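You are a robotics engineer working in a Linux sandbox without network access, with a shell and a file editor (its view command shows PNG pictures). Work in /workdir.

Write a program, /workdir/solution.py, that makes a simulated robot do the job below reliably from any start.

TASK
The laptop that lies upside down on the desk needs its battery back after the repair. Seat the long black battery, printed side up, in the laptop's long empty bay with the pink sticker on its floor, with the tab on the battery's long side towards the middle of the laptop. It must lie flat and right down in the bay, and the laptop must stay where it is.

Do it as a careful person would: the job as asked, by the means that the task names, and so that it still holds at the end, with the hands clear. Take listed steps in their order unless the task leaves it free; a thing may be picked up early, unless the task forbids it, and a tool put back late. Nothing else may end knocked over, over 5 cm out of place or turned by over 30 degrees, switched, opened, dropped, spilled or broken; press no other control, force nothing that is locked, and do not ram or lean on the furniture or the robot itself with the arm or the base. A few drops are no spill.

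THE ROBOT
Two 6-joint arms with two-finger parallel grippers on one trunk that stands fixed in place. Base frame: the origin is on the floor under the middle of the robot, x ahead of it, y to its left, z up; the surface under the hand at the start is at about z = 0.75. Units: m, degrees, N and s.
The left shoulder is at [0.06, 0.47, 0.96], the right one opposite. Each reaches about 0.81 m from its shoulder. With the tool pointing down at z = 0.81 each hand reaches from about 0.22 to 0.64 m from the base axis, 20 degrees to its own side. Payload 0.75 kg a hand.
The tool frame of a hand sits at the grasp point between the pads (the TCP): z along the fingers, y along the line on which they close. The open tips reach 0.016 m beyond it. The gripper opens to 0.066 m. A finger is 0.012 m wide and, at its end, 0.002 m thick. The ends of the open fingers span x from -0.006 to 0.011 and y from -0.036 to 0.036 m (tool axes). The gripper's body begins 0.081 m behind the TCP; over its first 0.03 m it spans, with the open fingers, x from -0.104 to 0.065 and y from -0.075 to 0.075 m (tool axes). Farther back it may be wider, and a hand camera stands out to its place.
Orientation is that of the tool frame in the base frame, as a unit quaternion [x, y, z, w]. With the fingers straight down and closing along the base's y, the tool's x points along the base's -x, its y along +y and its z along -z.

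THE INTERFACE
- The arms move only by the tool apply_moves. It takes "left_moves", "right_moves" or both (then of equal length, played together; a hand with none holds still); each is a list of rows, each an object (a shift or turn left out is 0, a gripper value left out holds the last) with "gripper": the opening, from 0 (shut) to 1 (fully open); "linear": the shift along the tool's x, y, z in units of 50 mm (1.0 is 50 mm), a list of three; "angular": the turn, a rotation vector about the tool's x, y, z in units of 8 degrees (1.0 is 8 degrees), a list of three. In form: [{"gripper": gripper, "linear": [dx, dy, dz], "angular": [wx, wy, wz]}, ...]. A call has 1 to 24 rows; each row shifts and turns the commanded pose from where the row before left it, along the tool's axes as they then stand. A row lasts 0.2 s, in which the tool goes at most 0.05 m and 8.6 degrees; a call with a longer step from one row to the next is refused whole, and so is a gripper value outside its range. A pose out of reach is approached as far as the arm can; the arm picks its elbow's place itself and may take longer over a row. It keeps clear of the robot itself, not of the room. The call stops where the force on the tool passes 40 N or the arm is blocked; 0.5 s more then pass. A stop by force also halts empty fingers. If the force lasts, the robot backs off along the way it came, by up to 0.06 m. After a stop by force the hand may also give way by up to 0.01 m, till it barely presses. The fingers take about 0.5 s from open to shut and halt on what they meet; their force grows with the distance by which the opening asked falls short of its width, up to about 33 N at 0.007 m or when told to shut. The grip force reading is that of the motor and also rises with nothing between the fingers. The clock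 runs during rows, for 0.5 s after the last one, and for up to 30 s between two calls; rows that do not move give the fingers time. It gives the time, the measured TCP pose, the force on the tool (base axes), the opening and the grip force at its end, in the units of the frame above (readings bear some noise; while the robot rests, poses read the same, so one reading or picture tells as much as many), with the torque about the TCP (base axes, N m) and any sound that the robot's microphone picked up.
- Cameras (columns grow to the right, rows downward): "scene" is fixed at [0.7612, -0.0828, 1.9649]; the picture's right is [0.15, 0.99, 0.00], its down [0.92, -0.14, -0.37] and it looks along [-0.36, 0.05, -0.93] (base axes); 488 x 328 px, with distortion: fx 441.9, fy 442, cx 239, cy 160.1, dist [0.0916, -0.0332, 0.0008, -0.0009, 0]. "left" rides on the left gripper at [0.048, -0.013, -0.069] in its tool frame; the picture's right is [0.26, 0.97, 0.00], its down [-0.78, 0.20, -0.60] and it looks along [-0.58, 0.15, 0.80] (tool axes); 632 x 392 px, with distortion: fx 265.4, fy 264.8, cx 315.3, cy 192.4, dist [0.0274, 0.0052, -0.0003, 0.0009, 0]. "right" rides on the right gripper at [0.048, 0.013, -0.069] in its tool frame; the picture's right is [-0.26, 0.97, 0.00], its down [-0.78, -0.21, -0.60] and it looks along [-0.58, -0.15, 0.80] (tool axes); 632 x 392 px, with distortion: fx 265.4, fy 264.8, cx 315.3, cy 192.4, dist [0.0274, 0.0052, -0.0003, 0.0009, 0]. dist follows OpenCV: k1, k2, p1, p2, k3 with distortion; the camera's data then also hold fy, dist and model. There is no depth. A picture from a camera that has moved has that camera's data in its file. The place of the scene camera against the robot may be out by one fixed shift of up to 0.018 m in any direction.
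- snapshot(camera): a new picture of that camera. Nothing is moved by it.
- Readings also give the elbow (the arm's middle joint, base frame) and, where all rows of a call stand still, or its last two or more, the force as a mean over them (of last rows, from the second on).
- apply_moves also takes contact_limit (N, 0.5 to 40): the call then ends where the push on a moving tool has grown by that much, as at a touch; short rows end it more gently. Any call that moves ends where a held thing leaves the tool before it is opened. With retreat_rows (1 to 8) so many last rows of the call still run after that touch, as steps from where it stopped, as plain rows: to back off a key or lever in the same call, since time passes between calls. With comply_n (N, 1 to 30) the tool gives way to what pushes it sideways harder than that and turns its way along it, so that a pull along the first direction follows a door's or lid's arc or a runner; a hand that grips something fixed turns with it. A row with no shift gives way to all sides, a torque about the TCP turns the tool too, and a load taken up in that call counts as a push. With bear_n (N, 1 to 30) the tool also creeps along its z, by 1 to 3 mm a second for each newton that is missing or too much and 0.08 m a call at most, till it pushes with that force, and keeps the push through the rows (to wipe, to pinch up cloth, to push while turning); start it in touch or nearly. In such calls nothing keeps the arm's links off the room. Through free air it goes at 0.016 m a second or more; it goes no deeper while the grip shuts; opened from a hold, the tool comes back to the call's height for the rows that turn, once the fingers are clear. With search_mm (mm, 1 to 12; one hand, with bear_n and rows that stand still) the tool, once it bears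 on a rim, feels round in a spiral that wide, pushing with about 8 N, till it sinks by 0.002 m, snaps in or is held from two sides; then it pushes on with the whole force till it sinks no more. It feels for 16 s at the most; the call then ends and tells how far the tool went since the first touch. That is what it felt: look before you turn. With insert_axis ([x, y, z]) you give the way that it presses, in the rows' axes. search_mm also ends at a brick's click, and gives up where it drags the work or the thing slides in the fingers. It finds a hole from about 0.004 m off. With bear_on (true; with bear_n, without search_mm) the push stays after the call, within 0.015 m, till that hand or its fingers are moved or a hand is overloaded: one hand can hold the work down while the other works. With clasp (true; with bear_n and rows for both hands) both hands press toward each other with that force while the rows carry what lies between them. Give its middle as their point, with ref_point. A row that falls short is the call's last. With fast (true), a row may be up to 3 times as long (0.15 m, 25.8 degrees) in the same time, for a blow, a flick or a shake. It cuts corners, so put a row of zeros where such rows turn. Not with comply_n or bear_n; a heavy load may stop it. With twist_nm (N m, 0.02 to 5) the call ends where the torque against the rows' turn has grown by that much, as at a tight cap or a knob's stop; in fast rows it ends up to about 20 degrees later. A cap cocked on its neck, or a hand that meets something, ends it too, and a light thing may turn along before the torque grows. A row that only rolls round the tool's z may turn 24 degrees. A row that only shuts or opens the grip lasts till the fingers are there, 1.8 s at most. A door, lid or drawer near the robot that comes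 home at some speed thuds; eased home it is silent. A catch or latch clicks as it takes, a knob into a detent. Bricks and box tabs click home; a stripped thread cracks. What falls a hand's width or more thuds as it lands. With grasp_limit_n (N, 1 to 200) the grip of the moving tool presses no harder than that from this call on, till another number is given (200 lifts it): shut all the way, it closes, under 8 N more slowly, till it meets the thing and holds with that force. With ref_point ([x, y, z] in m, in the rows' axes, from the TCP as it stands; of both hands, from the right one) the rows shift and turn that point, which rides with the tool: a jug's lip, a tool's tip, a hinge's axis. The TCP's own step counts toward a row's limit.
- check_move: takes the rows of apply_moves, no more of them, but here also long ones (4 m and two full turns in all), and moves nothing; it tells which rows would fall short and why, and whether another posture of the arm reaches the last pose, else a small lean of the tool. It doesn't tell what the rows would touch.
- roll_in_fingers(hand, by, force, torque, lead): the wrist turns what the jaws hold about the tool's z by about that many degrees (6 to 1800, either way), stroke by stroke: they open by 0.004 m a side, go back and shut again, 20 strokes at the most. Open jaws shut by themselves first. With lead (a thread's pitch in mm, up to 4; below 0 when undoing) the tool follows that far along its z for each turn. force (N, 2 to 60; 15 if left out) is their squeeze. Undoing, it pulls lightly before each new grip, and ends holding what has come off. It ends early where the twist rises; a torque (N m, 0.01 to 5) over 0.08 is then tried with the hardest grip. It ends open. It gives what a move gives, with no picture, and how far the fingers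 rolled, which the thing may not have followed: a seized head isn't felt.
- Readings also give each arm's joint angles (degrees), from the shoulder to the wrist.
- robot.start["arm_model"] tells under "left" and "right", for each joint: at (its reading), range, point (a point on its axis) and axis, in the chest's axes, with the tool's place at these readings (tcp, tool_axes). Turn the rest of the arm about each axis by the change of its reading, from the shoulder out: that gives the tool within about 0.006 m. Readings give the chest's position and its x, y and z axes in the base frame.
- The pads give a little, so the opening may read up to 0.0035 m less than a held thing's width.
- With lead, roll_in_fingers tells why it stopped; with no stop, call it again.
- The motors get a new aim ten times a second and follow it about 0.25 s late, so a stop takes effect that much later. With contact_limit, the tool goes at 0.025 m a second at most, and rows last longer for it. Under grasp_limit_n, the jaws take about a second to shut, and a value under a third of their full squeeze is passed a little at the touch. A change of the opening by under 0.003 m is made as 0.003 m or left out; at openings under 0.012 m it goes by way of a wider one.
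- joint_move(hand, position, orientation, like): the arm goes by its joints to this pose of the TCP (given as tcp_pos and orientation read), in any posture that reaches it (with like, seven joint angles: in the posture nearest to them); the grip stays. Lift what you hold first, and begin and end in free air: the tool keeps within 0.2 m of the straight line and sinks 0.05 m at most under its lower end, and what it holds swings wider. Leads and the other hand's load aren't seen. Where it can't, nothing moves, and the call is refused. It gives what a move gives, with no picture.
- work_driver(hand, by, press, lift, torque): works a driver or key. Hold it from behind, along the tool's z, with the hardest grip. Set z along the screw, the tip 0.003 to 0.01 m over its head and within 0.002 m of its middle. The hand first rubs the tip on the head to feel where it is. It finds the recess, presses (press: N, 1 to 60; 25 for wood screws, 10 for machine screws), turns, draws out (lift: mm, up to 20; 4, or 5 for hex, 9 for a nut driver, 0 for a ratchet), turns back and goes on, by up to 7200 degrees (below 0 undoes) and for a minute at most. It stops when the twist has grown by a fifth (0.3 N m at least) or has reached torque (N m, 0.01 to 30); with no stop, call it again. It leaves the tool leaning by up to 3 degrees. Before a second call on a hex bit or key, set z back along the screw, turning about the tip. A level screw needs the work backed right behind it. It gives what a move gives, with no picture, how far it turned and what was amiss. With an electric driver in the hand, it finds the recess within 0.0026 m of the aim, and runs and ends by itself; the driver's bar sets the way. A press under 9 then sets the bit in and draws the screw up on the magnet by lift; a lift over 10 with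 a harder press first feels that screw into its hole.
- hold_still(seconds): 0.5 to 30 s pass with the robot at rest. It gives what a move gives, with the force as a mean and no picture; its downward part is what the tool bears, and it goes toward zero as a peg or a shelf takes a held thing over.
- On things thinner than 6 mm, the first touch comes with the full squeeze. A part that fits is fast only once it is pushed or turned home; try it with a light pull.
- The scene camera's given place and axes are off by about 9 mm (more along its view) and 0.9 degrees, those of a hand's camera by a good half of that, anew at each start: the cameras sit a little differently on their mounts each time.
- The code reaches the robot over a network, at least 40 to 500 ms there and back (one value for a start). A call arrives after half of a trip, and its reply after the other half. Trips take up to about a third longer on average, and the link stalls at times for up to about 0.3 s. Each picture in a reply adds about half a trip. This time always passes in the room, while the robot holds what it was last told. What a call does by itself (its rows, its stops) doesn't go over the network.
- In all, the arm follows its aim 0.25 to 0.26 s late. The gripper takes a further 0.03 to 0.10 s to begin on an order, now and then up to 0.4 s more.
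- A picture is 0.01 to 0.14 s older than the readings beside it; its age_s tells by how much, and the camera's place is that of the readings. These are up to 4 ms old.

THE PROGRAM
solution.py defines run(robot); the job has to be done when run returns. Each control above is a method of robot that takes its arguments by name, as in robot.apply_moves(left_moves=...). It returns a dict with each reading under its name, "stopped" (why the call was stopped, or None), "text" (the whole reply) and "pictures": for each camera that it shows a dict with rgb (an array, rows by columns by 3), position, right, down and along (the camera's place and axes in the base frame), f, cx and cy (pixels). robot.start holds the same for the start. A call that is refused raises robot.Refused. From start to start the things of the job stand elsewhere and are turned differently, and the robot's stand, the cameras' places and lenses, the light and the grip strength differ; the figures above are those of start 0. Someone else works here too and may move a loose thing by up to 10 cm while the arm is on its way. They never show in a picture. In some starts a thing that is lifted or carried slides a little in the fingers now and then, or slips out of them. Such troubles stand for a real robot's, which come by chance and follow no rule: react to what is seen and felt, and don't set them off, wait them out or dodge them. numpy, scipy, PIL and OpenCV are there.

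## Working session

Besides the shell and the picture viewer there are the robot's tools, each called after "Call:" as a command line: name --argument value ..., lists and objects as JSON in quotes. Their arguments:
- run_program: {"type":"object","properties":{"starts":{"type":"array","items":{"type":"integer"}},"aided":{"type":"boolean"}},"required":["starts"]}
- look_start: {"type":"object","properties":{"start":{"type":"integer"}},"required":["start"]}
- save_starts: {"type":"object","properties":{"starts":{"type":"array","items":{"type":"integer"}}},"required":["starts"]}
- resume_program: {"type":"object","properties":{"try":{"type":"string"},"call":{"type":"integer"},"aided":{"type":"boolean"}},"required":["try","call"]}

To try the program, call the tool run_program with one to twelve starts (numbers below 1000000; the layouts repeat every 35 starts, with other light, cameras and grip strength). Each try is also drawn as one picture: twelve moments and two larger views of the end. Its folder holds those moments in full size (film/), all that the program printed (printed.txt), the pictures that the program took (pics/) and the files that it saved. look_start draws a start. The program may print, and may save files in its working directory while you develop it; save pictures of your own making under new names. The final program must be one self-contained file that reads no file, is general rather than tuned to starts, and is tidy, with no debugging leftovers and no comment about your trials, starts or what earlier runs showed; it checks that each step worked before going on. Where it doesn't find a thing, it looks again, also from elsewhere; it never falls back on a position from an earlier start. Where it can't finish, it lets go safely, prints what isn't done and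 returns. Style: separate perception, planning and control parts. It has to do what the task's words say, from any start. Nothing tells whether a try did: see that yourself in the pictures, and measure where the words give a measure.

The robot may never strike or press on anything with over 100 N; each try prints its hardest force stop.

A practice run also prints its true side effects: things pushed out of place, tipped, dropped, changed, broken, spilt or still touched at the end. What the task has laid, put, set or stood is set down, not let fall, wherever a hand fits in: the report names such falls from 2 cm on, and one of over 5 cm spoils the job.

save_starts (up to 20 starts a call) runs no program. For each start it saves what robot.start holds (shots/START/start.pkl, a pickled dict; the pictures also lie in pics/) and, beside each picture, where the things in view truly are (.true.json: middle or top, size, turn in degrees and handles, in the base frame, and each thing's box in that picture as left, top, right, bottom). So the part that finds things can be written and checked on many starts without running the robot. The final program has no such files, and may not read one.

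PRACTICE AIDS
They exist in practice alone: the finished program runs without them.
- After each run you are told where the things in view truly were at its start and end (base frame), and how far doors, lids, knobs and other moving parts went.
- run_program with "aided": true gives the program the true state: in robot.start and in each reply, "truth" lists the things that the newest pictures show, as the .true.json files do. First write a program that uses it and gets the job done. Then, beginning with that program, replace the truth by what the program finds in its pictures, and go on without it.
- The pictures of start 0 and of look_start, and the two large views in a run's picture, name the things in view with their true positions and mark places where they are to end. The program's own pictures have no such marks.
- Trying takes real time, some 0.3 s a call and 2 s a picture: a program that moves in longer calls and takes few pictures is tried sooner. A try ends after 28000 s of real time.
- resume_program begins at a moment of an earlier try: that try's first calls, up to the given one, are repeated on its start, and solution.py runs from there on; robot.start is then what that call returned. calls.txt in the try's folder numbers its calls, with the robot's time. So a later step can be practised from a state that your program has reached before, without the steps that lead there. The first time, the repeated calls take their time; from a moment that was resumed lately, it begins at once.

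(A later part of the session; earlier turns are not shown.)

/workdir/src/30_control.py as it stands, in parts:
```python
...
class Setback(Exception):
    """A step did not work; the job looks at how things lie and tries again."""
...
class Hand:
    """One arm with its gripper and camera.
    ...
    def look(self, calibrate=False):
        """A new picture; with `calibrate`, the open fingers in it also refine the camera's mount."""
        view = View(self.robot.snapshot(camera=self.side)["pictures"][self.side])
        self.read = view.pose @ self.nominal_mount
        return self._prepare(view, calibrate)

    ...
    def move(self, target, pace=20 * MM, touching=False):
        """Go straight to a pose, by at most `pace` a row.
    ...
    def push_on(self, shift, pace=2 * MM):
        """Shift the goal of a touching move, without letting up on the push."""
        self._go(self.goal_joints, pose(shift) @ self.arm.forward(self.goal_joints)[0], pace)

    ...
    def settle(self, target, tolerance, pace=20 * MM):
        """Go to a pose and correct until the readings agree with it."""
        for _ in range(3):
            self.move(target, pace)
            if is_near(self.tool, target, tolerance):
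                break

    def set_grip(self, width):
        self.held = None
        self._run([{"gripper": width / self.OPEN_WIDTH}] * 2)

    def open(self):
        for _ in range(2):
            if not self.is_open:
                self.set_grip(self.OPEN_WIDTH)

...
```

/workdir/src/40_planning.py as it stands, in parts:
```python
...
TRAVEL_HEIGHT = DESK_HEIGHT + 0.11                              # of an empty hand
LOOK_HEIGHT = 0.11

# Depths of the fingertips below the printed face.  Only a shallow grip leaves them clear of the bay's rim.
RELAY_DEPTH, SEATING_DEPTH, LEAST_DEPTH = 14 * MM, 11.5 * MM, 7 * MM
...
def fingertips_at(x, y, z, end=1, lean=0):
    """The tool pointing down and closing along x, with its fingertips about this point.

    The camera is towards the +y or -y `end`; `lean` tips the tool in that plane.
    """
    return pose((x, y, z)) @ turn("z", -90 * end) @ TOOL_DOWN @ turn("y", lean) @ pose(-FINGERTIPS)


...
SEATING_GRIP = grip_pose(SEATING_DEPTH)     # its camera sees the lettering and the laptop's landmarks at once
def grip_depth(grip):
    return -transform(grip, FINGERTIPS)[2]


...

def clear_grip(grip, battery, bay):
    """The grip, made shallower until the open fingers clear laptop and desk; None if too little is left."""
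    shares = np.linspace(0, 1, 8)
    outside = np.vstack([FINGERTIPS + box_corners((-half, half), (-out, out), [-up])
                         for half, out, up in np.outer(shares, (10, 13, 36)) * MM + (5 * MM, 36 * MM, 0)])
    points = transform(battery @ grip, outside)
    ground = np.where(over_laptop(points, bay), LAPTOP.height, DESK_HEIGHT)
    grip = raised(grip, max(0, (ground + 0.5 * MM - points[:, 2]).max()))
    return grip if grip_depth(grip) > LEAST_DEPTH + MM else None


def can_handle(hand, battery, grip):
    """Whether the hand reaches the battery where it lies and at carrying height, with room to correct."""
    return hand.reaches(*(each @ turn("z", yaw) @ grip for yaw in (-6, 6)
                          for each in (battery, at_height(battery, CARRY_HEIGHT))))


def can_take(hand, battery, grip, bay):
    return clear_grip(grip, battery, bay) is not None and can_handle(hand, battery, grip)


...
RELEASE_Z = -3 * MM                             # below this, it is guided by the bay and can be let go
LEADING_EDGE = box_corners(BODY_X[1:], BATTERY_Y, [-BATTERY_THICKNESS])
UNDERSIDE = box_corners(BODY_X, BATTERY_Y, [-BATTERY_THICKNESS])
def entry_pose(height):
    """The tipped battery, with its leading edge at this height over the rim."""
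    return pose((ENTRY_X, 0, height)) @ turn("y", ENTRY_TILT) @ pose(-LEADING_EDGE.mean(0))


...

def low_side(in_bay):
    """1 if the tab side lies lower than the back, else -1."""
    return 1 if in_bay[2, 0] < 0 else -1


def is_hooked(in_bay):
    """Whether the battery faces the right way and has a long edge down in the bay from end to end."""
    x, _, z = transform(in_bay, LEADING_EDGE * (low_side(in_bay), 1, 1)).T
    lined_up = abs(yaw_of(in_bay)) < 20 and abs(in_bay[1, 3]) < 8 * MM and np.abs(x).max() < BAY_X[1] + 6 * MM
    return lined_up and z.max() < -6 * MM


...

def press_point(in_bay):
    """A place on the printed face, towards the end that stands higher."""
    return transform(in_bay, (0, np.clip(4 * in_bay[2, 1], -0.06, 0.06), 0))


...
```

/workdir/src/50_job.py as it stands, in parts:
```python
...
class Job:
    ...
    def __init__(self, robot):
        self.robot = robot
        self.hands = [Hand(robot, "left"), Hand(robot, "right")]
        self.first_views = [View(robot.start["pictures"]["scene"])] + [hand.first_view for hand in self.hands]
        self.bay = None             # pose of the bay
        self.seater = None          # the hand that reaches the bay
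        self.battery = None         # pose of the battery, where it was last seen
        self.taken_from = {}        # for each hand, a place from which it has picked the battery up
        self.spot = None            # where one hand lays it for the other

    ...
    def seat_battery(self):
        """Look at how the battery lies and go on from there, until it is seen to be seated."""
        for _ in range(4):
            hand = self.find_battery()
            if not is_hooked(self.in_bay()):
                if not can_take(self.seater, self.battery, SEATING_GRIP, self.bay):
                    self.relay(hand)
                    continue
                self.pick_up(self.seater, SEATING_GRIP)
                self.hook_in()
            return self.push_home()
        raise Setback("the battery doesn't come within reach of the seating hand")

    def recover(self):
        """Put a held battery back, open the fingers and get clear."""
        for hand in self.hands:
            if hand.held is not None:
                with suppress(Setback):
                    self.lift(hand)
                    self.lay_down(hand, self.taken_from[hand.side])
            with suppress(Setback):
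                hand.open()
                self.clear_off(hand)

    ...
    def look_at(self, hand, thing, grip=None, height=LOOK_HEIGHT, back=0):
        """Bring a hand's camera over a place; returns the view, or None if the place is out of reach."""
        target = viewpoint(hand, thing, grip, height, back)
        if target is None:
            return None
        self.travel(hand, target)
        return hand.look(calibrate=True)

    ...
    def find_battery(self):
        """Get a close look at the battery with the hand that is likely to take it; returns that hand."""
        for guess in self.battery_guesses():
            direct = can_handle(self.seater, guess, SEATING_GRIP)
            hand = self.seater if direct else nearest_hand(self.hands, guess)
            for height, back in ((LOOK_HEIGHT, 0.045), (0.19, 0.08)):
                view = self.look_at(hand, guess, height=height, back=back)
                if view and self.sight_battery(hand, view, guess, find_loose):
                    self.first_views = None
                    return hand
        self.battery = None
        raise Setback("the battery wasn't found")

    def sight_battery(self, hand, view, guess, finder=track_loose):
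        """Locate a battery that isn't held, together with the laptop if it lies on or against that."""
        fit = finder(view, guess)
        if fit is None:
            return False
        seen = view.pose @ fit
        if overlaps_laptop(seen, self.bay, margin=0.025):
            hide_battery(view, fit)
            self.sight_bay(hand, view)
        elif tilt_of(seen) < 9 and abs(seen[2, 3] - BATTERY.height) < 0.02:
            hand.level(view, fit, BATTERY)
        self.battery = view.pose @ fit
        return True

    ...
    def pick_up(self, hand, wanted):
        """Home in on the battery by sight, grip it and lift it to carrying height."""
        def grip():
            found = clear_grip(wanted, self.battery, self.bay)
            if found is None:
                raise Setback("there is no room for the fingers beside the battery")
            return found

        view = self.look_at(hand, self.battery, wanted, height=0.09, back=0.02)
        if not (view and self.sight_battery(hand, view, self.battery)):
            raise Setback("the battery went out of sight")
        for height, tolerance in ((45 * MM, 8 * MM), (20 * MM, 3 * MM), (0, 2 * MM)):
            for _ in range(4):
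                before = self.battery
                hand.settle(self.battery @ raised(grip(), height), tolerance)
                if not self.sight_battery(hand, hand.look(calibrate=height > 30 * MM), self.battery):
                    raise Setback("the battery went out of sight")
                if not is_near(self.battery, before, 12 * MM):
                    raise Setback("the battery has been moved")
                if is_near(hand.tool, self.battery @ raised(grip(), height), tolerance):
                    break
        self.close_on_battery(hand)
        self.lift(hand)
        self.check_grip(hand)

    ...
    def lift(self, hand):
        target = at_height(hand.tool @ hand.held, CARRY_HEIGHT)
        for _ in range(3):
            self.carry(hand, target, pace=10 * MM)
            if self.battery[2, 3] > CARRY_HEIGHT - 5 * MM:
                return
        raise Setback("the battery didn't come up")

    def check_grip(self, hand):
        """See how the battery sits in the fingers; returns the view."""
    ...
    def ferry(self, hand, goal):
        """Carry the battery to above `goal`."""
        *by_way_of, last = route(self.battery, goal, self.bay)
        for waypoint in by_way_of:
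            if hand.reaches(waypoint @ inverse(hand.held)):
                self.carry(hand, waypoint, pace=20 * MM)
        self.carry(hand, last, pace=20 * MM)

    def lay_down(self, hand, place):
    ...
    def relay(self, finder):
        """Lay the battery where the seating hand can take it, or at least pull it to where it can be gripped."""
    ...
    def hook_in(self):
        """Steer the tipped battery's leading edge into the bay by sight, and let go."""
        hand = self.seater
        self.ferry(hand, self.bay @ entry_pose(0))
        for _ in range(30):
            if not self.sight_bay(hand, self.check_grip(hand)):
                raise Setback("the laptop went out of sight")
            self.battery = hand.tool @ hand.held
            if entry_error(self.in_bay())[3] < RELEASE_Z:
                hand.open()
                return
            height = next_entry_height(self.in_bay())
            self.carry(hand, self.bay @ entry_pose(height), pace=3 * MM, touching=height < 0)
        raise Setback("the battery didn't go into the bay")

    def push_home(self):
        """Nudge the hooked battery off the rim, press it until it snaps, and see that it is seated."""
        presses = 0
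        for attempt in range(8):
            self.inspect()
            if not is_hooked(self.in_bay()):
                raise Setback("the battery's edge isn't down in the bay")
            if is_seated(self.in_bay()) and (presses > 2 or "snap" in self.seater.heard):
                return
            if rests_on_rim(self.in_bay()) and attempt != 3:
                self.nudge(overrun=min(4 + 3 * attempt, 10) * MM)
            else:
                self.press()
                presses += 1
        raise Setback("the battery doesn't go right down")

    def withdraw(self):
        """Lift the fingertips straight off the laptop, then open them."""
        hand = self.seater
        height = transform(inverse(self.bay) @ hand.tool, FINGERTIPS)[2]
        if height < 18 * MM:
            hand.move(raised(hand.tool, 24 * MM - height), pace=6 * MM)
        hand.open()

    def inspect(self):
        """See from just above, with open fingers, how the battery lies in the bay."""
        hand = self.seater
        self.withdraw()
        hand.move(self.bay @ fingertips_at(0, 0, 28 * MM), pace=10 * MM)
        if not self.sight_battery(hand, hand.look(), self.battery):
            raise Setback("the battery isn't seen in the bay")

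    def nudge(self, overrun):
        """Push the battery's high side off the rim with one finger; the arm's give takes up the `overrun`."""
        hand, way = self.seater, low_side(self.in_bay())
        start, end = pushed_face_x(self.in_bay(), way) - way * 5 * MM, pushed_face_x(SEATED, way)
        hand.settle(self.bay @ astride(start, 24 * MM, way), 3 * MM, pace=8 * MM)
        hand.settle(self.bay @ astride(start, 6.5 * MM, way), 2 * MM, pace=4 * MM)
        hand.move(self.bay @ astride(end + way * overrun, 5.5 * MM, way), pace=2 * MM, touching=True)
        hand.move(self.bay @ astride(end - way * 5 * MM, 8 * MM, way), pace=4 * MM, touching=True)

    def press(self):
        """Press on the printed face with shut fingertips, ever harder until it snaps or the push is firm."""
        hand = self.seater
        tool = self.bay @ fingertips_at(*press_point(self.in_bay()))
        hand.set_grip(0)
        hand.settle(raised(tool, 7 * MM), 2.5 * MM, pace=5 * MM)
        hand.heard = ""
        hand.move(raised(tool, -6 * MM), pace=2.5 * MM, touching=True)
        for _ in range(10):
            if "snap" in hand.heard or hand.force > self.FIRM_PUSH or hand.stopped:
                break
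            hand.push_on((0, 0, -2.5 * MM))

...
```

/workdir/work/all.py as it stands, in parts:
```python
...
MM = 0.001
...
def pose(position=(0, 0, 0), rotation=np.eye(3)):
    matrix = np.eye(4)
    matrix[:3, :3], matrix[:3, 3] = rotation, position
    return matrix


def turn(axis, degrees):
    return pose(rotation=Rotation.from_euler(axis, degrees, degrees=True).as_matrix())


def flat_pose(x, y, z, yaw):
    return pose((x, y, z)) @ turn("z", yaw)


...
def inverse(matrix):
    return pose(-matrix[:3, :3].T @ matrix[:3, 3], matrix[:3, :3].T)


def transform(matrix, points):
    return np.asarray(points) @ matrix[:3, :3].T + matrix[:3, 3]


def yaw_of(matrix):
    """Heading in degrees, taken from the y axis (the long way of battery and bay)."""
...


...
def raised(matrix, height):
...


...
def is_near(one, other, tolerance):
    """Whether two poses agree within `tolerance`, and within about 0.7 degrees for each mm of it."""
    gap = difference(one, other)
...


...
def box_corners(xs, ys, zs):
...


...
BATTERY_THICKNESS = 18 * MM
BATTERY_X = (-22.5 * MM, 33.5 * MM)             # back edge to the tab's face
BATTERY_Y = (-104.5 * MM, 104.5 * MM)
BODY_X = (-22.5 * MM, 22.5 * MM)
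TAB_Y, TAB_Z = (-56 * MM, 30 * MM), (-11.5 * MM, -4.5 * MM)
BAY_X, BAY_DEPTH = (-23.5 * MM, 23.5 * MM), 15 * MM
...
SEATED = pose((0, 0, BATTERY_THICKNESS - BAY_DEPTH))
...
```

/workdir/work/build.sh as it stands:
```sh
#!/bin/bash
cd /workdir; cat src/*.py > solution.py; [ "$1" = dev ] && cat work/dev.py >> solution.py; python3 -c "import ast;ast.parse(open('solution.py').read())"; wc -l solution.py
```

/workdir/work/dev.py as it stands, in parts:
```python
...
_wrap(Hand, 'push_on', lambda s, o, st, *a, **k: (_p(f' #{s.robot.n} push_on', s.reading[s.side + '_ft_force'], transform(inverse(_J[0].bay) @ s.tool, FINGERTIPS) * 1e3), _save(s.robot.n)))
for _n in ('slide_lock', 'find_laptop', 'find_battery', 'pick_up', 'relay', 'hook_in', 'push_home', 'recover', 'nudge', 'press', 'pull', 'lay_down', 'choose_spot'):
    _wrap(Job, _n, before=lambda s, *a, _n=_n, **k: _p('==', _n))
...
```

```bash
cd /workdir
python3 - <<'E'
p='src/40_planning.py'; s=open(p).read()
old=s[s.index('def low_side('):s.index('def press_point(')]
new='''def roll_of(in_bay):
    """In degrees; positive with the tab side down."""
    return -np.degrees(np.arcsin(in_bay[2, 0]))


def dips_in(in_bay):
    """Whether the battery lies along the bay, the right way round, with a corner down in it."""
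    x, y, z = transform(in_bay, UNDERSIDE).T
    inside = (np.abs(x) < BAY_X[1] + 4 * MM) & (np.abs(y) < BATTERY_Y[1] + 5 * MM) & (z < -4 * MM)
    return abs(yaw_of(in_bay)) < 10 and inside.any()


def is_wedged(in_bay):
    """Whether it has gone in back edge first; it can't go on down from there."""
    return roll_of(in_bay) < -14


def end_on_rim(in_bay):
    """1 or -1 if that end of the battery hasn't gone into the bay, else 0."""
    end = int(np.sign(in_bay[2, 1]))
    return end if transform(in_bay, UNDERSIDE[UNDERSIDE[:, 1] * end >= 0])[:, 2].min() > -4 * MM else 0


def back_on_rim(in_bay):
    return roll_of(in_bay) > 3 and transform(in_bay, UNDERSIDE)[:, 2].max() > 5.5 * MM - BAY_DEPTH


def is_seated(in_bay):
    return dips_in(in_bay) and transform(in_bay, UNDERSIDE)[:, 2].max() < 2.5 * MM - BAY_DEPTH


def nudge_path(in_bay, overrun):
    """The open hand astride the bay, its back finger pushing the battery forward: start, end and retreat."""
    start, end = (transform(each, (BATTERY_X[0], 0, TAB_Z[0]))[0] + Hand.OPEN_WIDTH / 2 for each in (in_bay, SEATED))
    return [fingertips_at(x, 0, PUSH_HEIGHT) for x in (start - 5 * MM, end + overrun, end - 5 * MM)]


def shove_path(in_bay, end, overrun):
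    """The shut fingers pushing on one end of the battery, along the bay: start, end and retreat."""
    x, start, _ = transform(in_bay, (0, end * (BATTERY_Y[1] + FINGER_REACH), -BATTERY_THICKNESS / 2))
    stop = end * (BATTERY_Y[1] + FINGER_REACH)
    return [fingertips_at(x, y, PUSH_HEIGHT) for y in (start + end * 6 * MM, stop - end * overrun, stop + end * 5 * MM)]


def prising_pose(in_bay):
    """The hand astride a wedged battery, with its front fingertip on the tab and the other one a little lower."""
    tab = transform(in_bay, (np.mean((BODY_X[1], BATTERY_X[1])), 0, TAB_Z[1]))
    return flat_pose(*tab, yaw_of(in_bay)) @ turn("y", -5) @ fingertips_at(-PRISING_WIDTH / 2, 0, 0)


'''
s=s.replace(old,new)
s=s.replace('''LEADING_EDGE = box_corners(''','''APPROACH_X = -7 * MM                            # the battery arrives here; should it slip, it lands tab side down
PUSH_HEIGHT = 6 * MM                            # of fingertips that push the battery about on the rim
FINGER_REACH = 9 * MM                           # from their middle to the fingers' narrow side
PRISING_WIDTH = 57 * MM                         # the opening that lets the battery's back edge swing up freely
PRISING_STEP = np.array([1.2, 0, -2.5]) * MM
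LEADING_EDGE = box_corners(''')
s=s.replace('''def clear_grip(grip, battery, bay):
    """The grip, made shallower until the open fingers clear laptop and desk; None if too little is left."""''','''def clear_grip(grip, battery, bay):
    """The grip, made shallower until the open fingers clear laptop and desk."""''')
s=s.replace('''    grip = raised(grip, max(0, (ground + 0.5 * MM - points[:, 2]).max()))
    return grip if grip_depth(grip) > LEAST_DEPTH + MM else None
''','''    return raised(grip, max(0, (ground + 0.5 * MM - points[:, 2]).max()))
''')
s=s.replace('''    return clear_grip(grip, battery, bay) is not None and can_handle(hand, battery, grip)''','''    return grip_depth(clear_grip(grip, battery, bay)) > LEAST_DEPTH + 2.5 * MM and can_handle(hand, battery, grip)''')
open(p,'w').write(s)

p='src/50_job.py'; s=open(p).read()
old=s[s.index('            if not is_hooked(self.in_bay()):\n                if not can_take'):s.index('        raise Setback("the battery doesn\'t come within reach')]
new='''            if can_take(self.seater, self.battery, SEATING_GRIP, self.bay):
                self.pick_up(self.seater, SEATING_GRIP)
                self.hook_in()
            elif not dips_in(self.in_bay()):
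                self.relay(hand)
                continue
            return self.push_home()
'''
s=s.replace(old,new)
old=s[s.index('            for height, back in ((LOOK_HEIGHT, 0.045)'):s.index('        self.battery = None\n        raise Setback("the battery wasn')]
new='''            for height, back in ((LOOK_HEIGHT, 0.045), (0.19, 0.08)):
                view = self.look_at(hand, guess, height=height, back=back)
                if view and self.sight_battery(hand, view, guess, find_loose):
                    self.first_views = None
                    self.look_closely(hand)
                    return hand
'''
s=s.replace(old,new)
s=s.replace('''    def sight_battery(self, hand, view, guess, finder=track_loose):''','''    def look_closely(self, hand, grip=None):
        view = self.look_at(hand, self.battery, grip, height=CLOSE_HEIGHT, back=0.015)
        if not (view and self.sight_battery(hand, view, self.battery)):
            raise Setback("the battery went out of sight")

    def sight_battery(self, hand, view, guess, finder=track_loose):''')
old=s[s.index('        view = self.look_at(hand, self.battery, wanted, height=0.09'):s.index('        for height, tolerance in ((45')]
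new='''        if not is_near(hand.tool, raised(self.battery @ wanted, CLOSE_HEIGHT), 0.03):
            self.look_closely(hand, wanted)
'''
s=s.replace(old,new)
s=s.replace('''            if found is None:
                raise Setback("there is no room''','''            if grip_depth(found) < LEAST_DEPTH + MM:
                raise Setback("there is no room''')
s=s.replace('''        self.ferry(hand, self.bay @ entry_pose(0))''','''        self.ferry(hand, self.bay @ pose((APPROACH_X, 0, 0)))''')
old=s[s.index('    def push_home(self):'):s.index('    def withdraw(self):')]
new='''    def push_home(self):
        """Ease the battery off the rim, press it until it snaps, and see that it is seated."""
        presses = 0
        for attempt in range(12):
            in_bay, overrun = self.inspect(), min(4 + 3 * attempt, 10) * MM
            if not dips_in(in_bay):
                raise Setback("the battery's edge isn't down in the bay")
            if is_seated(in_bay) and (presses > 2 or "snap" in self.seater.heard):
                return
            if is_wedged(in_bay):
                self.prise_up()
                self.hook_in()
            elif end_on_rim(in_bay) and attempt % 3 != 2:
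                self.seater.set_grip(0)
                self.push_along(*shove_path(in_bay, end_on_rim(in_bay), overrun))
            elif back_on_rim(in_bay) and attempt % 4 != 3:
                self.push_along(*nudge_path(in_bay, overrun))
            else:
                self.press()
                presses += 1
        raise Setback("the battery doesn't go right down")

'''
s=s.replace(old,new)
s=s.replace('''            raise Setback("the battery isn't seen in the bay")
''','''            raise Setback("the battery isn't seen in the bay")
        return self.in_bay()
''')
old=s[s.index('    def nudge(self, overrun):'):s.index('    def press(self):')]
new='''    def push_along(self, start, end, retreat):
        """Push the battery sideways with a fingertip.  Where it stops short of `end`, the arm gives."""
        hand = self.seater
        hand.settle(raised(self.bay @ start, 24 * MM), 3 * MM, pace=10 * MM)
        hand.settle(self.bay @ start, 2 * MM, pace=4 * MM)
        hand.move(self.bay @ end, pace=2 * MM, touching=True)
        hand.move(raised(self.bay @ retreat, 2 * MM), pace=4 * MM, touching=True)

    def prise_up(self):
        """Press on the tab of a wedged battery until its back edge has swung up between the fingers; grip it."""
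        hand, tool = self.seater, self.bay @ prising_pose(self.in_bay())
        step = self.bay[:3, :3] @ PRISING_STEP
        hand.set_grip(PRISING_WIDTH)
        hand.settle(raised(tool, 7 * MM), 1.5 * MM, pace=5 * MM)
        hand.move(pose(step) @ tool, pace=2.5 * MM, touching=True)
        for _ in range(8):
            hand.push_on(step)
            if self.sight_battery(hand, hand.look(), self.battery) and roll_of(self.in_bay()) > -4:
                break
        else:
            raise Setback("the wedged battery doesn't come up")
        hand.set_grip(0)
        if abs(hand.opening - np.ptp(BODY_X)) > 4 * MM:
            raise Setback("the fingers didn't close on the battery")
        hand.held = inverse(hand.tool) @ self.battery
        self.lift(hand)
        self.check_grip(hand)

'''
s=s.replace(old,new)
s=s.replace('''                    self.lay_down(hand, self.taken_from[hand.side])''','''                    self.lay_down(hand, self.taken_from.get(hand.side, self.spot))''')
open(p,'w').write(s)
p='src/40_planning.py'; s=open(p).read()
s=s.replace("LOOK_HEIGHT = 0.11\n","LOOK_HEIGHT, CLOSE_HEIGHT = 0.11, 0.075                         # of a hand that looks, above its grip\n")
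open(p,'w').write(s)
p='work/dev.py'; s=open(p).read()
s=s.replace("'recover', 'nudge', 'press'","'recover', 'push_along', 'prise_up', 'press'")
open(p,'w').write(s)
E
grep -n "is_hooked\|rests_on_rim\|low_side\|astride(" src/*.py; grep -n "taken_from" src/*.py
```

```text
src/50_job.py:15:        self.taken_from = {}        # for each hand, a place from which it has picked the battery up
src/50_job.py:63:                    self.lay_down(hand, self.taken_from.get(hand.side, self.spot))
src/50_job.py:215:        if hand.side not in self.taken_from or not overlaps_laptop(self.battery, self.bay, margin=0.03):
src/50_job.py:216:            self.taken_from[hand.side] = self.battery
```

```bash
cd /workdir; wc -l src/*; cat work/build.sh
```

```text
  101 src/00_head.py
  207 src/10_models.py
  373 src/20_perception.py
  263 src/30_control.py
  261 src/40_planning.py
  433 src/50_job.py
 1638 total
#!/bin/bash
cd /workdir; cat src/*.py > solution.py; [ "$1" = dev ] && cat work/dev.py >> solution.py; python3 -c "import ast;ast.parse(open('solution.py').read())"; wc -l solution.py
```

```bash
cd /workdir; cat src/00_head.py src/10_models.py
```

```text
"""Seat a laptop's battery in its bay with a two-armed robot.

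The bolt of the battery lock juts into the bay, so the lock is slid open first.
The battery is lowered tipped, tab side first, nudged forward until its back
edge drops in, and pressed until it snaps home.  Then the lock is shut again.
If the hand that reaches the bay can't take the battery where it lies, the
other hand lays it beside the laptop.

The parts, in order: geometry, models of the things, perception, control,
planning, and the job itself.  Lengths are metres unless marked mm.  A pose is
a 4x4 matrix; "a_in_b" takes points from frame a to frame b.
"""
from contextlib import suppress
from dataclasses import dataclass
from itertools import product

import cv2
import numpy as np
from scipy.spatial.transform import Rotation

MM = 0.001


# =============================================================================
# Geometry
# =============================================================================

def pose(position=(0, 0, 0), rotation=np.eye(3)):
    matrix = np.eye(4)
    matrix[:3, :3], matrix[:3, 3] = rotation, position
    return matrix


def turn(axis, degrees):
    return pose(rotation=Rotation.from_euler(axis, degrees, degrees=True).as_matrix())


def flat_pose(x, y, z, yaw):
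    return pose((x, y, z)) @ turn("z", yaw)


def twist_pose(twist):
    """The pose for a shift and a rotation vector, given as six numbers."""
    return pose(twist[:3], Rotation.from_rotvec(twist[3:]).as_matrix())


def rotation_vector(rotation):
    return Rotation.from_matrix(rotation[:3, :3]).as_rotvec()


def inverse(matrix):
    return pose(-matrix[:3, :3].T @ matrix[:3, 3], matrix[:3, :3].T)


def transform(matrix, points):
    return np.asarray(points) @ matrix[:3, :3].T + matrix[:3, 3]


def yaw_of(matrix):
    """Heading in degrees, taken from the y axis (the long way of battery and bay)."""
    return np.degrees(np.arctan2(-matrix[0, 1], matrix[1, 1]))


def tilt_of(matrix):
    return np.degrees(np.arccos(np.clip(matrix[2, 2], -1, 1)))


def raised(matrix, height):
    return pose((0, 0, height)) @ matrix


def at_height(matrix, height):
    """The pose, made level and put at this height."""
    return flat_pose(*matrix[:2, 3], height, yaw_of(matrix))


def difference(target, start):
    """Shift and rotation vector from one pose to another, in their common frame."""
    return np.r_[target[:3, 3] - start[:3, 3], rotation_vector(target[:3, :3] @ start[:3, :3].T)]


def displaced(start, change):
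    """The converse of difference()."""
    return pose(start[:3, 3] + change[:3], twist_pose(change)[:3, :3] @ start[:3, :3])


def is_near(one, other, tolerance):
    """Whether two poses agree within `tolerance`, and within about 0.7 degrees for each mm of it."""
    gap = difference(one, other)
    return np.linalg.norm(gap[:3]) < tolerance and np.linalg.norm(gap[3:]) < 12 * tolerance


def turned_about(pivot, rotation):
    """The motion that turns things about a point by a rotation vector."""
    return pose(pivot) @ twist_pose(np.r_[0, 0, 0, rotation]) @ pose(-np.asarray(pivot))


def box_corners(xs, ys, zs):
    return np.array(list(product(xs, ys, zs)), float)


# =============================================================================
# Models of the things
# =============================================================================
# Battery frame: origin in the middle of the body's printed face, x towards the
# tab, y along the body, z up.  Bay frame: origin in the middle of the bay's
# rim, x towards the laptop's middle, y along the bay, z up.  The two frames
# are parallel when the battery is seated.

DESK_HEIGHT = 0.75
BATTERY_THICKNESS = 18 * MM
BATTERY_X = (-22.5 * MM, 33.5 * MM)             # back edge to the tab's face
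BATTERY_Y = (-104.5 * MM, 104.5 * MM)
BODY_X = (-22.5 * MM, 22.5 * MM)
TAB_Y, TAB_Z = (-56 * MM, 30 * MM), (-11.5 * MM, -4.5 * MM)
BAY_X, BAY_DEPTH = (-23.5 * MM, 23.5 * MM), 15 * MM
KNOB_X, KNOB_Y = (33 * MM, 47 * MM), (96.5 * MM, 104.5 * MM)    # the battery lock's knob, when shut
KNOB_HEIGHT = 1 * MM
LOCK_SHUT, LOCK_OPEN = 0.0, 6 * MM              # how far the knob is slid along x
LAPTOP_HEIGHT = 31 * MM
LAPTOP_X = (-33 * MM, 213 * MM)
LAPTOP_Y = (-130 * MM, 210 * MM)
SEATED = pose((0, 0, BATTERY_THICKNESS - BAY_DEPTH))

# Outline of one finger in the tool frame, y counted outwards from its pad: up
# the outer edge to the tip, across the tip, and down the inner edge.
FINGER_OUTLINE = np.array([(16.1, 15.5, -19.3), (8.5, 0.4, 16.8),
                           (-1.3, -0.1, 15.6), (-15.0, 3.7, -22.9)]) * MM
FINGERTIPS = np.array([3.6, 0, 16.2]) * MM      # midway between the two tips

# The battery's lettering, 0.8 mm a character, from dark " " to white "@".
LETTERING_SHADES = " .:-=+*#%@"
LETTERING_CORNER_MM = (12.8, 67.2)
LETTERING_PITCH_MM = 0.8
LETTERING = """
             ..     ..                                                     .      ..
      =+-   :%=     =%:                                           .+-     =#:     *#.
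     :%%#   :%=     =%:                                           :%=     ..      ..
     =%+%:  :%= .=*=+%: .=*+: -+.  =+..+*+:  +--++:  .+*=.        :%=     :+.     =+. .=**-  -+:+*-
    .#*.%+  :%= +%**%%: *%+*%:=%- .%*.#%=##..%#*+%* .##=#*        :%=     =%:    .*%..#%*#@= +@#*%%:
    :%- *#. :%=.##. *%::%+.:%+.%* -%-.-:.=%-.##. *#.=%- -%-       :%=     =%:  .  *%.=@= .##.+@- =@=
    +%*+#%: :%=.%*  =%:-%%%%%* *#.*#..+##%%-.#*  +%.+%###%=       :%=     =%:-%%*.*%.+%-  *%.+%: -@=
   .#%###%+ :%=.%*  +%::%+:::. -%-#+ -%+.=%-.#*  +%.=%-:::.       :%=     =%::++=.*%.+@-  #%.+%: -@=
   -%=   *%.:%= #%-:#%:.%#.:*- .##%: =%=:#%=.#*  +%.-%+.=*:       :%*----.=%:     *%.-%*:-%* +%: -@=
   +%:   =%-:%= -%%#*%- -#%%*.  +%#  .#%#=#%-#*  +#. =%%%+        :%%%%%%:=%:     *#. =%%%*: +%: -%=
          .  .   ... .   ...     .     .. .. .    .   ...          ......  .      ..   .:.   ..   .





   :=    =:      -=    .=    =        .=    =: .=+=  -++:              --  .=            -: .=+=.   =.  =.  =:+
  :=+.  ==-     -=+     +.  :+        +*   :*- =-.=-.+.:+    ..:..:.  .++  .=.:.        :*- =- =-   +: :#: .+:+::.
    +.   :-      .+     -=  =:       --+  .=-- +. :=--  =.   +=-*-=+  ---: .*=-+       .==- =- =-   -= -== -=.*==*
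    +.   --      .+     .+ .+       :=.+  =:-- +. .+--  =:   +. +. +. +..= .+. +.      =.-- :*+*.   :+ =:+.+:.+. +.
    +.   --      .+      =:--       +::*:-=:==.+. :=--  =:   +. +  +.:*++*..+. +.     -=.==.+: -=    +-= =-+..+. +.
    +.   --      .+      .++.      .==+*=-==*+:+: --:= .+.   +. +  +.=:..-=.+  +.     -==**:+. :=    =*- -+= .+  +.
  -+#+-.+**+.-- =+#+:     +=          .+.   -- :+++. +++-    +. +  +:+   .+:=  =.        -- -+=+:    :#: .#- .+  +.
  ..... ....    ....                   .        ..    ..     .  .  . .    .               .  .:.      .   .   .  .

  =++=.                .                 :-       =.           .
  =. -= -=-   --=..==::+.  :=-.--:. :.-=::==-     ===: -=: -=-.+-   --:.--   --: ---..==..---
  =.  +:- =.  +.:-=:.+:-   =.:.+.-: =:=.::= +.    =:.=--.+.:.=.=.  --.=:+.  --.=.+.--=::=-=.=
  =. .+-: -:  = :-=. =:-  .=  .= -: =.=+-:- =.    =..==+==.==+:=.  -: =:=   =. =:= :=+==--: =
  =:.=-:- =.  = :-=: +:-   = ::= :- +.. +:- =..   =..=-- ::= =:=.  -: =:=   --.=.+.--=...-- =
  -==:  -=-   - .:.==: =.  :=-.: .=--.==-.: : =.  :. : -=- ==----   -=:.:    ==:.+==.:==.:: :
                                              .                                 .=
"""


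class Layer:
    """A flat drawing in mm at one height of a thing.

    Each point has a shade (0 black, 1 white), tells whether that shade is
    known, and how far it covers the layers below.
    """
    PITCH = 0.25

    def __init__(self, z, xs, ys, shade, cover=1.0):
        self.z, self.origin = z * MM, np.array([xs[0], ys[0]]) * MM
        self.x = np.arange(xs[0], xs[1], self.PITCH, dtype=np.float32)[:, None]
        self.y = np.arange(ys[0], ys[1], self.PITCH, dtype=np.float32)[None, :]
        self.image = np.empty((self.x.size, self.y.size, 3), np.float32)
        self.image[:] = (shade, 1.0, cover)
        self._softened = {}

    def _paint(self, xs, ys, distance, shade=None, known=1.0, cover=1.0):
        rows = slice(*np.searchsorted(self.x[:, 0], (xs[0] - 1, xs[1] + 1)))
        columns = slice(*np.searchsorted(self.y[0], (ys[0] - 1, ys[1] + 1)))
        share = np.clip(0.5 - distance(self.x[rows], self.y[:, columns]) / self.PITCH, 0, 1)
        for channel, value in enumerate((shade, known, cover)):
            if value is not None:
                window = self.image[rows, columns, channel]
                window += share * (value - window)

    def box(self, xs, ys, shade=None, **kind):
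        self._paint(xs, ys, lambda x, y: np.maximum(np.maximum(xs[0] - x, x - xs[1]),
                                                    np.maximum(ys[0] - y, y - ys[1])), shade, **kind)

    def spot(self, x, y, half_x, half_y, shade):
        self.box((x - half_x, x + half_x), (y - half_y, y + half_y), shade)

    def disc(self, cx, cy, radius, shade):
        self._paint((cx - radius, cx + radius), (cy - radius, cy + radius),
                    lambda x, y: np.hypot(x - cx, y - cy) - radius, shade)

    def taper(self, xs, first_ys, last_ys, shade):
        def distance(x, y):
            low, high = (np.interp(x, xs, ends) for ends in zip(first_ys, last_ys))
            return np.maximum(np.maximum(xs[0] - x, x - xs[1]), np.maximum(low - y, y - high))
        self._paint(xs, (min(first_ys + last_ys), max(first_ys + last_ys)), distance, shade)

    def sample(self, points, blur):
        """Shade, known and cover at these points (m), blurred by about `blur` (m)."""
        level = max(0, round(2 * np.log2(blur / MM / self.PITCH)))
        if level not in self._softened:
            self._softened[level] = cv2.GaussianBlur(self.image, (0, 0), 2 ** (level / 2))
        index = ((points[..., :2] - self.origin) / (self.PITCH * MM)).astype(np.float32)
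        return cv2.remap(self._softened[level], index[..., 1], index[..., 0], cv2.INTER_LINEAR)


def draw_battery():
    top = Layer(0, (-20, 20), (-102, 102), 0.24)
    top.box((-16, 16), (-70, 70), 0.2)
    lines = LETTERING.strip("\n").split("\n")
    width = max(map(len, lines))
    white = np.array([[LETTERING_SHADES.index(c) for c in line.ljust(width)] for line in lines], np.float32)
    rows, columns = np.broadcast_arrays((LETTERING_CORNER_MM[0] - top.x) / LETTERING_PITCH_MM - 0.5,
                                        (LETTERING_CORNER_MM[1] - top.y) / LETTERING_PITCH_MM - 0.5)
    top.image[..., 0] += 0.08 * cv2.remap(white, columns.copy(), rows.copy(), cv2.INTER_CUBIC)
    return [top]


def draw_laptop():
    """The underside's landmarks, from the lowest layer up."""
    shell, dark, white = 0.32, 0.08, 0.92

    floor = Layer(-15, (-60, 70), (-150, 150), dark)
    floor.box((-23.5, 23.5), (-106, 106), 0.16)
    floor.box((-15, -4.3), (-66.6, -23.2), 0.6)                 # pink sticker
    floor.box((-13.6, -8.7), (-64, -27), 0.45)
    floor.disc(5.6, -92.3, 6.3, 0.65)                           # inspection dot

    frame = Layer(-1.6, (36, 134), (-22, 64), 0.27)             # around the memory module
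    frame.box((43, 126), (-1, 52), 0.16)
    for xs, ys in (((39.5, 44.5), (-15, 4)), ((39.5, 44.5), (6, 44)), ((52, 90), (-9, -3)),
                   ((46, 120), (-2.5, 3.5)), ((52, 117), (51.5, 57)), ((125.5, 128), (4, 46))):
        frame.box(xs, ys, white)
    for y in (0, 10, 25, 40):
        frame.disc(42, y, 1.1, 0.27)
    for y in (-7.5, 17.5, 32.5):
        frame.spot(42, y, 0.65, 2, 0.27)
    for y, first, count in ((-6, 56, 5), (0.5, 50, 9), (54.25, 56, 8)):
        for k in range(0, count, 2):
            frame.disc(first + 7.5 * k, y, 1.1, 0.2)
        for k in range(1, count, 2):
            frame.spot(first + 7.5 * k, y, 2, 0.7, 0.2)
    for x in (46, 122):
        frame.disc(x, 54.5, 2.4, 0.75)
        frame.disc(x, 54.5, 1.0, 0.27)
    for x in (62, 76):
        frame.spot(x, -12.8, 2.9, 2.3, dark)
    frame.box((47.5, 123), (5, 49), 0.3, known=0)               # module under loose wires: rough only
    frame.box((52, 119), (6.5, 21), 0.72, known=0)
    frame.box((57, 99), (28, 44), 0.8, known=0)
    frame.box((45, 55), (-2, 6), known=0)

    top = Layer(0, (-80, 134), (-170, 204), shell)
    top.box((-80, -28.5), (-170, 204), known=0)                 # the desk beyond the laptop's edges
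    top.box((-80, 134), (-170, -124), known=0)
    top.box((-23.5, 23.5), (-106, 106), cover=0)                # bay
    top.box((23, 34.5), (-58, 32), 0.14)                        # notch for the tab
    top.box((24, 39), (0, 22), known=0)
    top.box((39, 129), (-17, 57.5), cover=0)
    top.taper((78, 110), (-22, -18), (-25.5, -17.5), 0.75)      # stickers
    top.box((74, 106), (59, 63.7), 0.7)
    top.box((105, 122), (-88, -38), 0.8)
    top.box((108.8, 112), (-85.5, -61), 0.6)
    top.box((115.3, 118.3), (-85.5, -59), 0.55)
    for x, y in ((79.3, -71.5), (79.3, -63), (79.3, -45.2), (87, -80), (94.5, -80), (94.5, -71.5)):
        top.disc(x, y, 3.4, 0.5)                                # round symbols
        top.disc(x, y, 2.8, shell + 0.03)
    for x, y in ((79.3, -80), (79.3, -54.5), (87, -71.5)):
        top.spot(x, y, 3.3, 3.4, 0.5)                           # square symbols
        top.spot(x, y, 2.7, 2.8, shell + 0.03)
    for x, y in ((50, 72), (119, 67), (43, 128.3)):
        top.disc(x, y, 2.8, dark)                               # screw holes
    for offset in 3.9 * np.arange(-6, 7):                       # fan grille
        outer, inner = np.sqrt(26 ** 2 - offset ** 2), np.sqrt(max(11 ** 2 - offset ** 2, 2.2 ** 2))
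        for side in (-1, 1):
            top.spot(14.8 + offset, 164.5 + side * (outer + inner) / 2, 0.95, (outer - inner) / 2, dark)
    top.box((82, 112), (73, 103), known=0)                      # small print, raised vent
    top.box((52, 135), (130, 205), known=0)
    return [floor, frame, top]


@dataclass
class Model:
    layers: list
    height: float       # of its origin when it lies on the desk
    window: tuple       # x and y range of the part that tells it from other things
    least_marks: int    # matched patches that it takes to believe a fit


BATTERY = Model(draw_battery(), DESK_HEIGHT + BATTERY_THICKNESS, ((-0.018, 0.018), (-0.09, 0.09)), 5)
LAPTOP = Model(draw_laptop(), DESK_HEIGHT + LAPTOP_HEIGHT, ((0.026, 0.132), (-0.1, 0.09)), 10)
```

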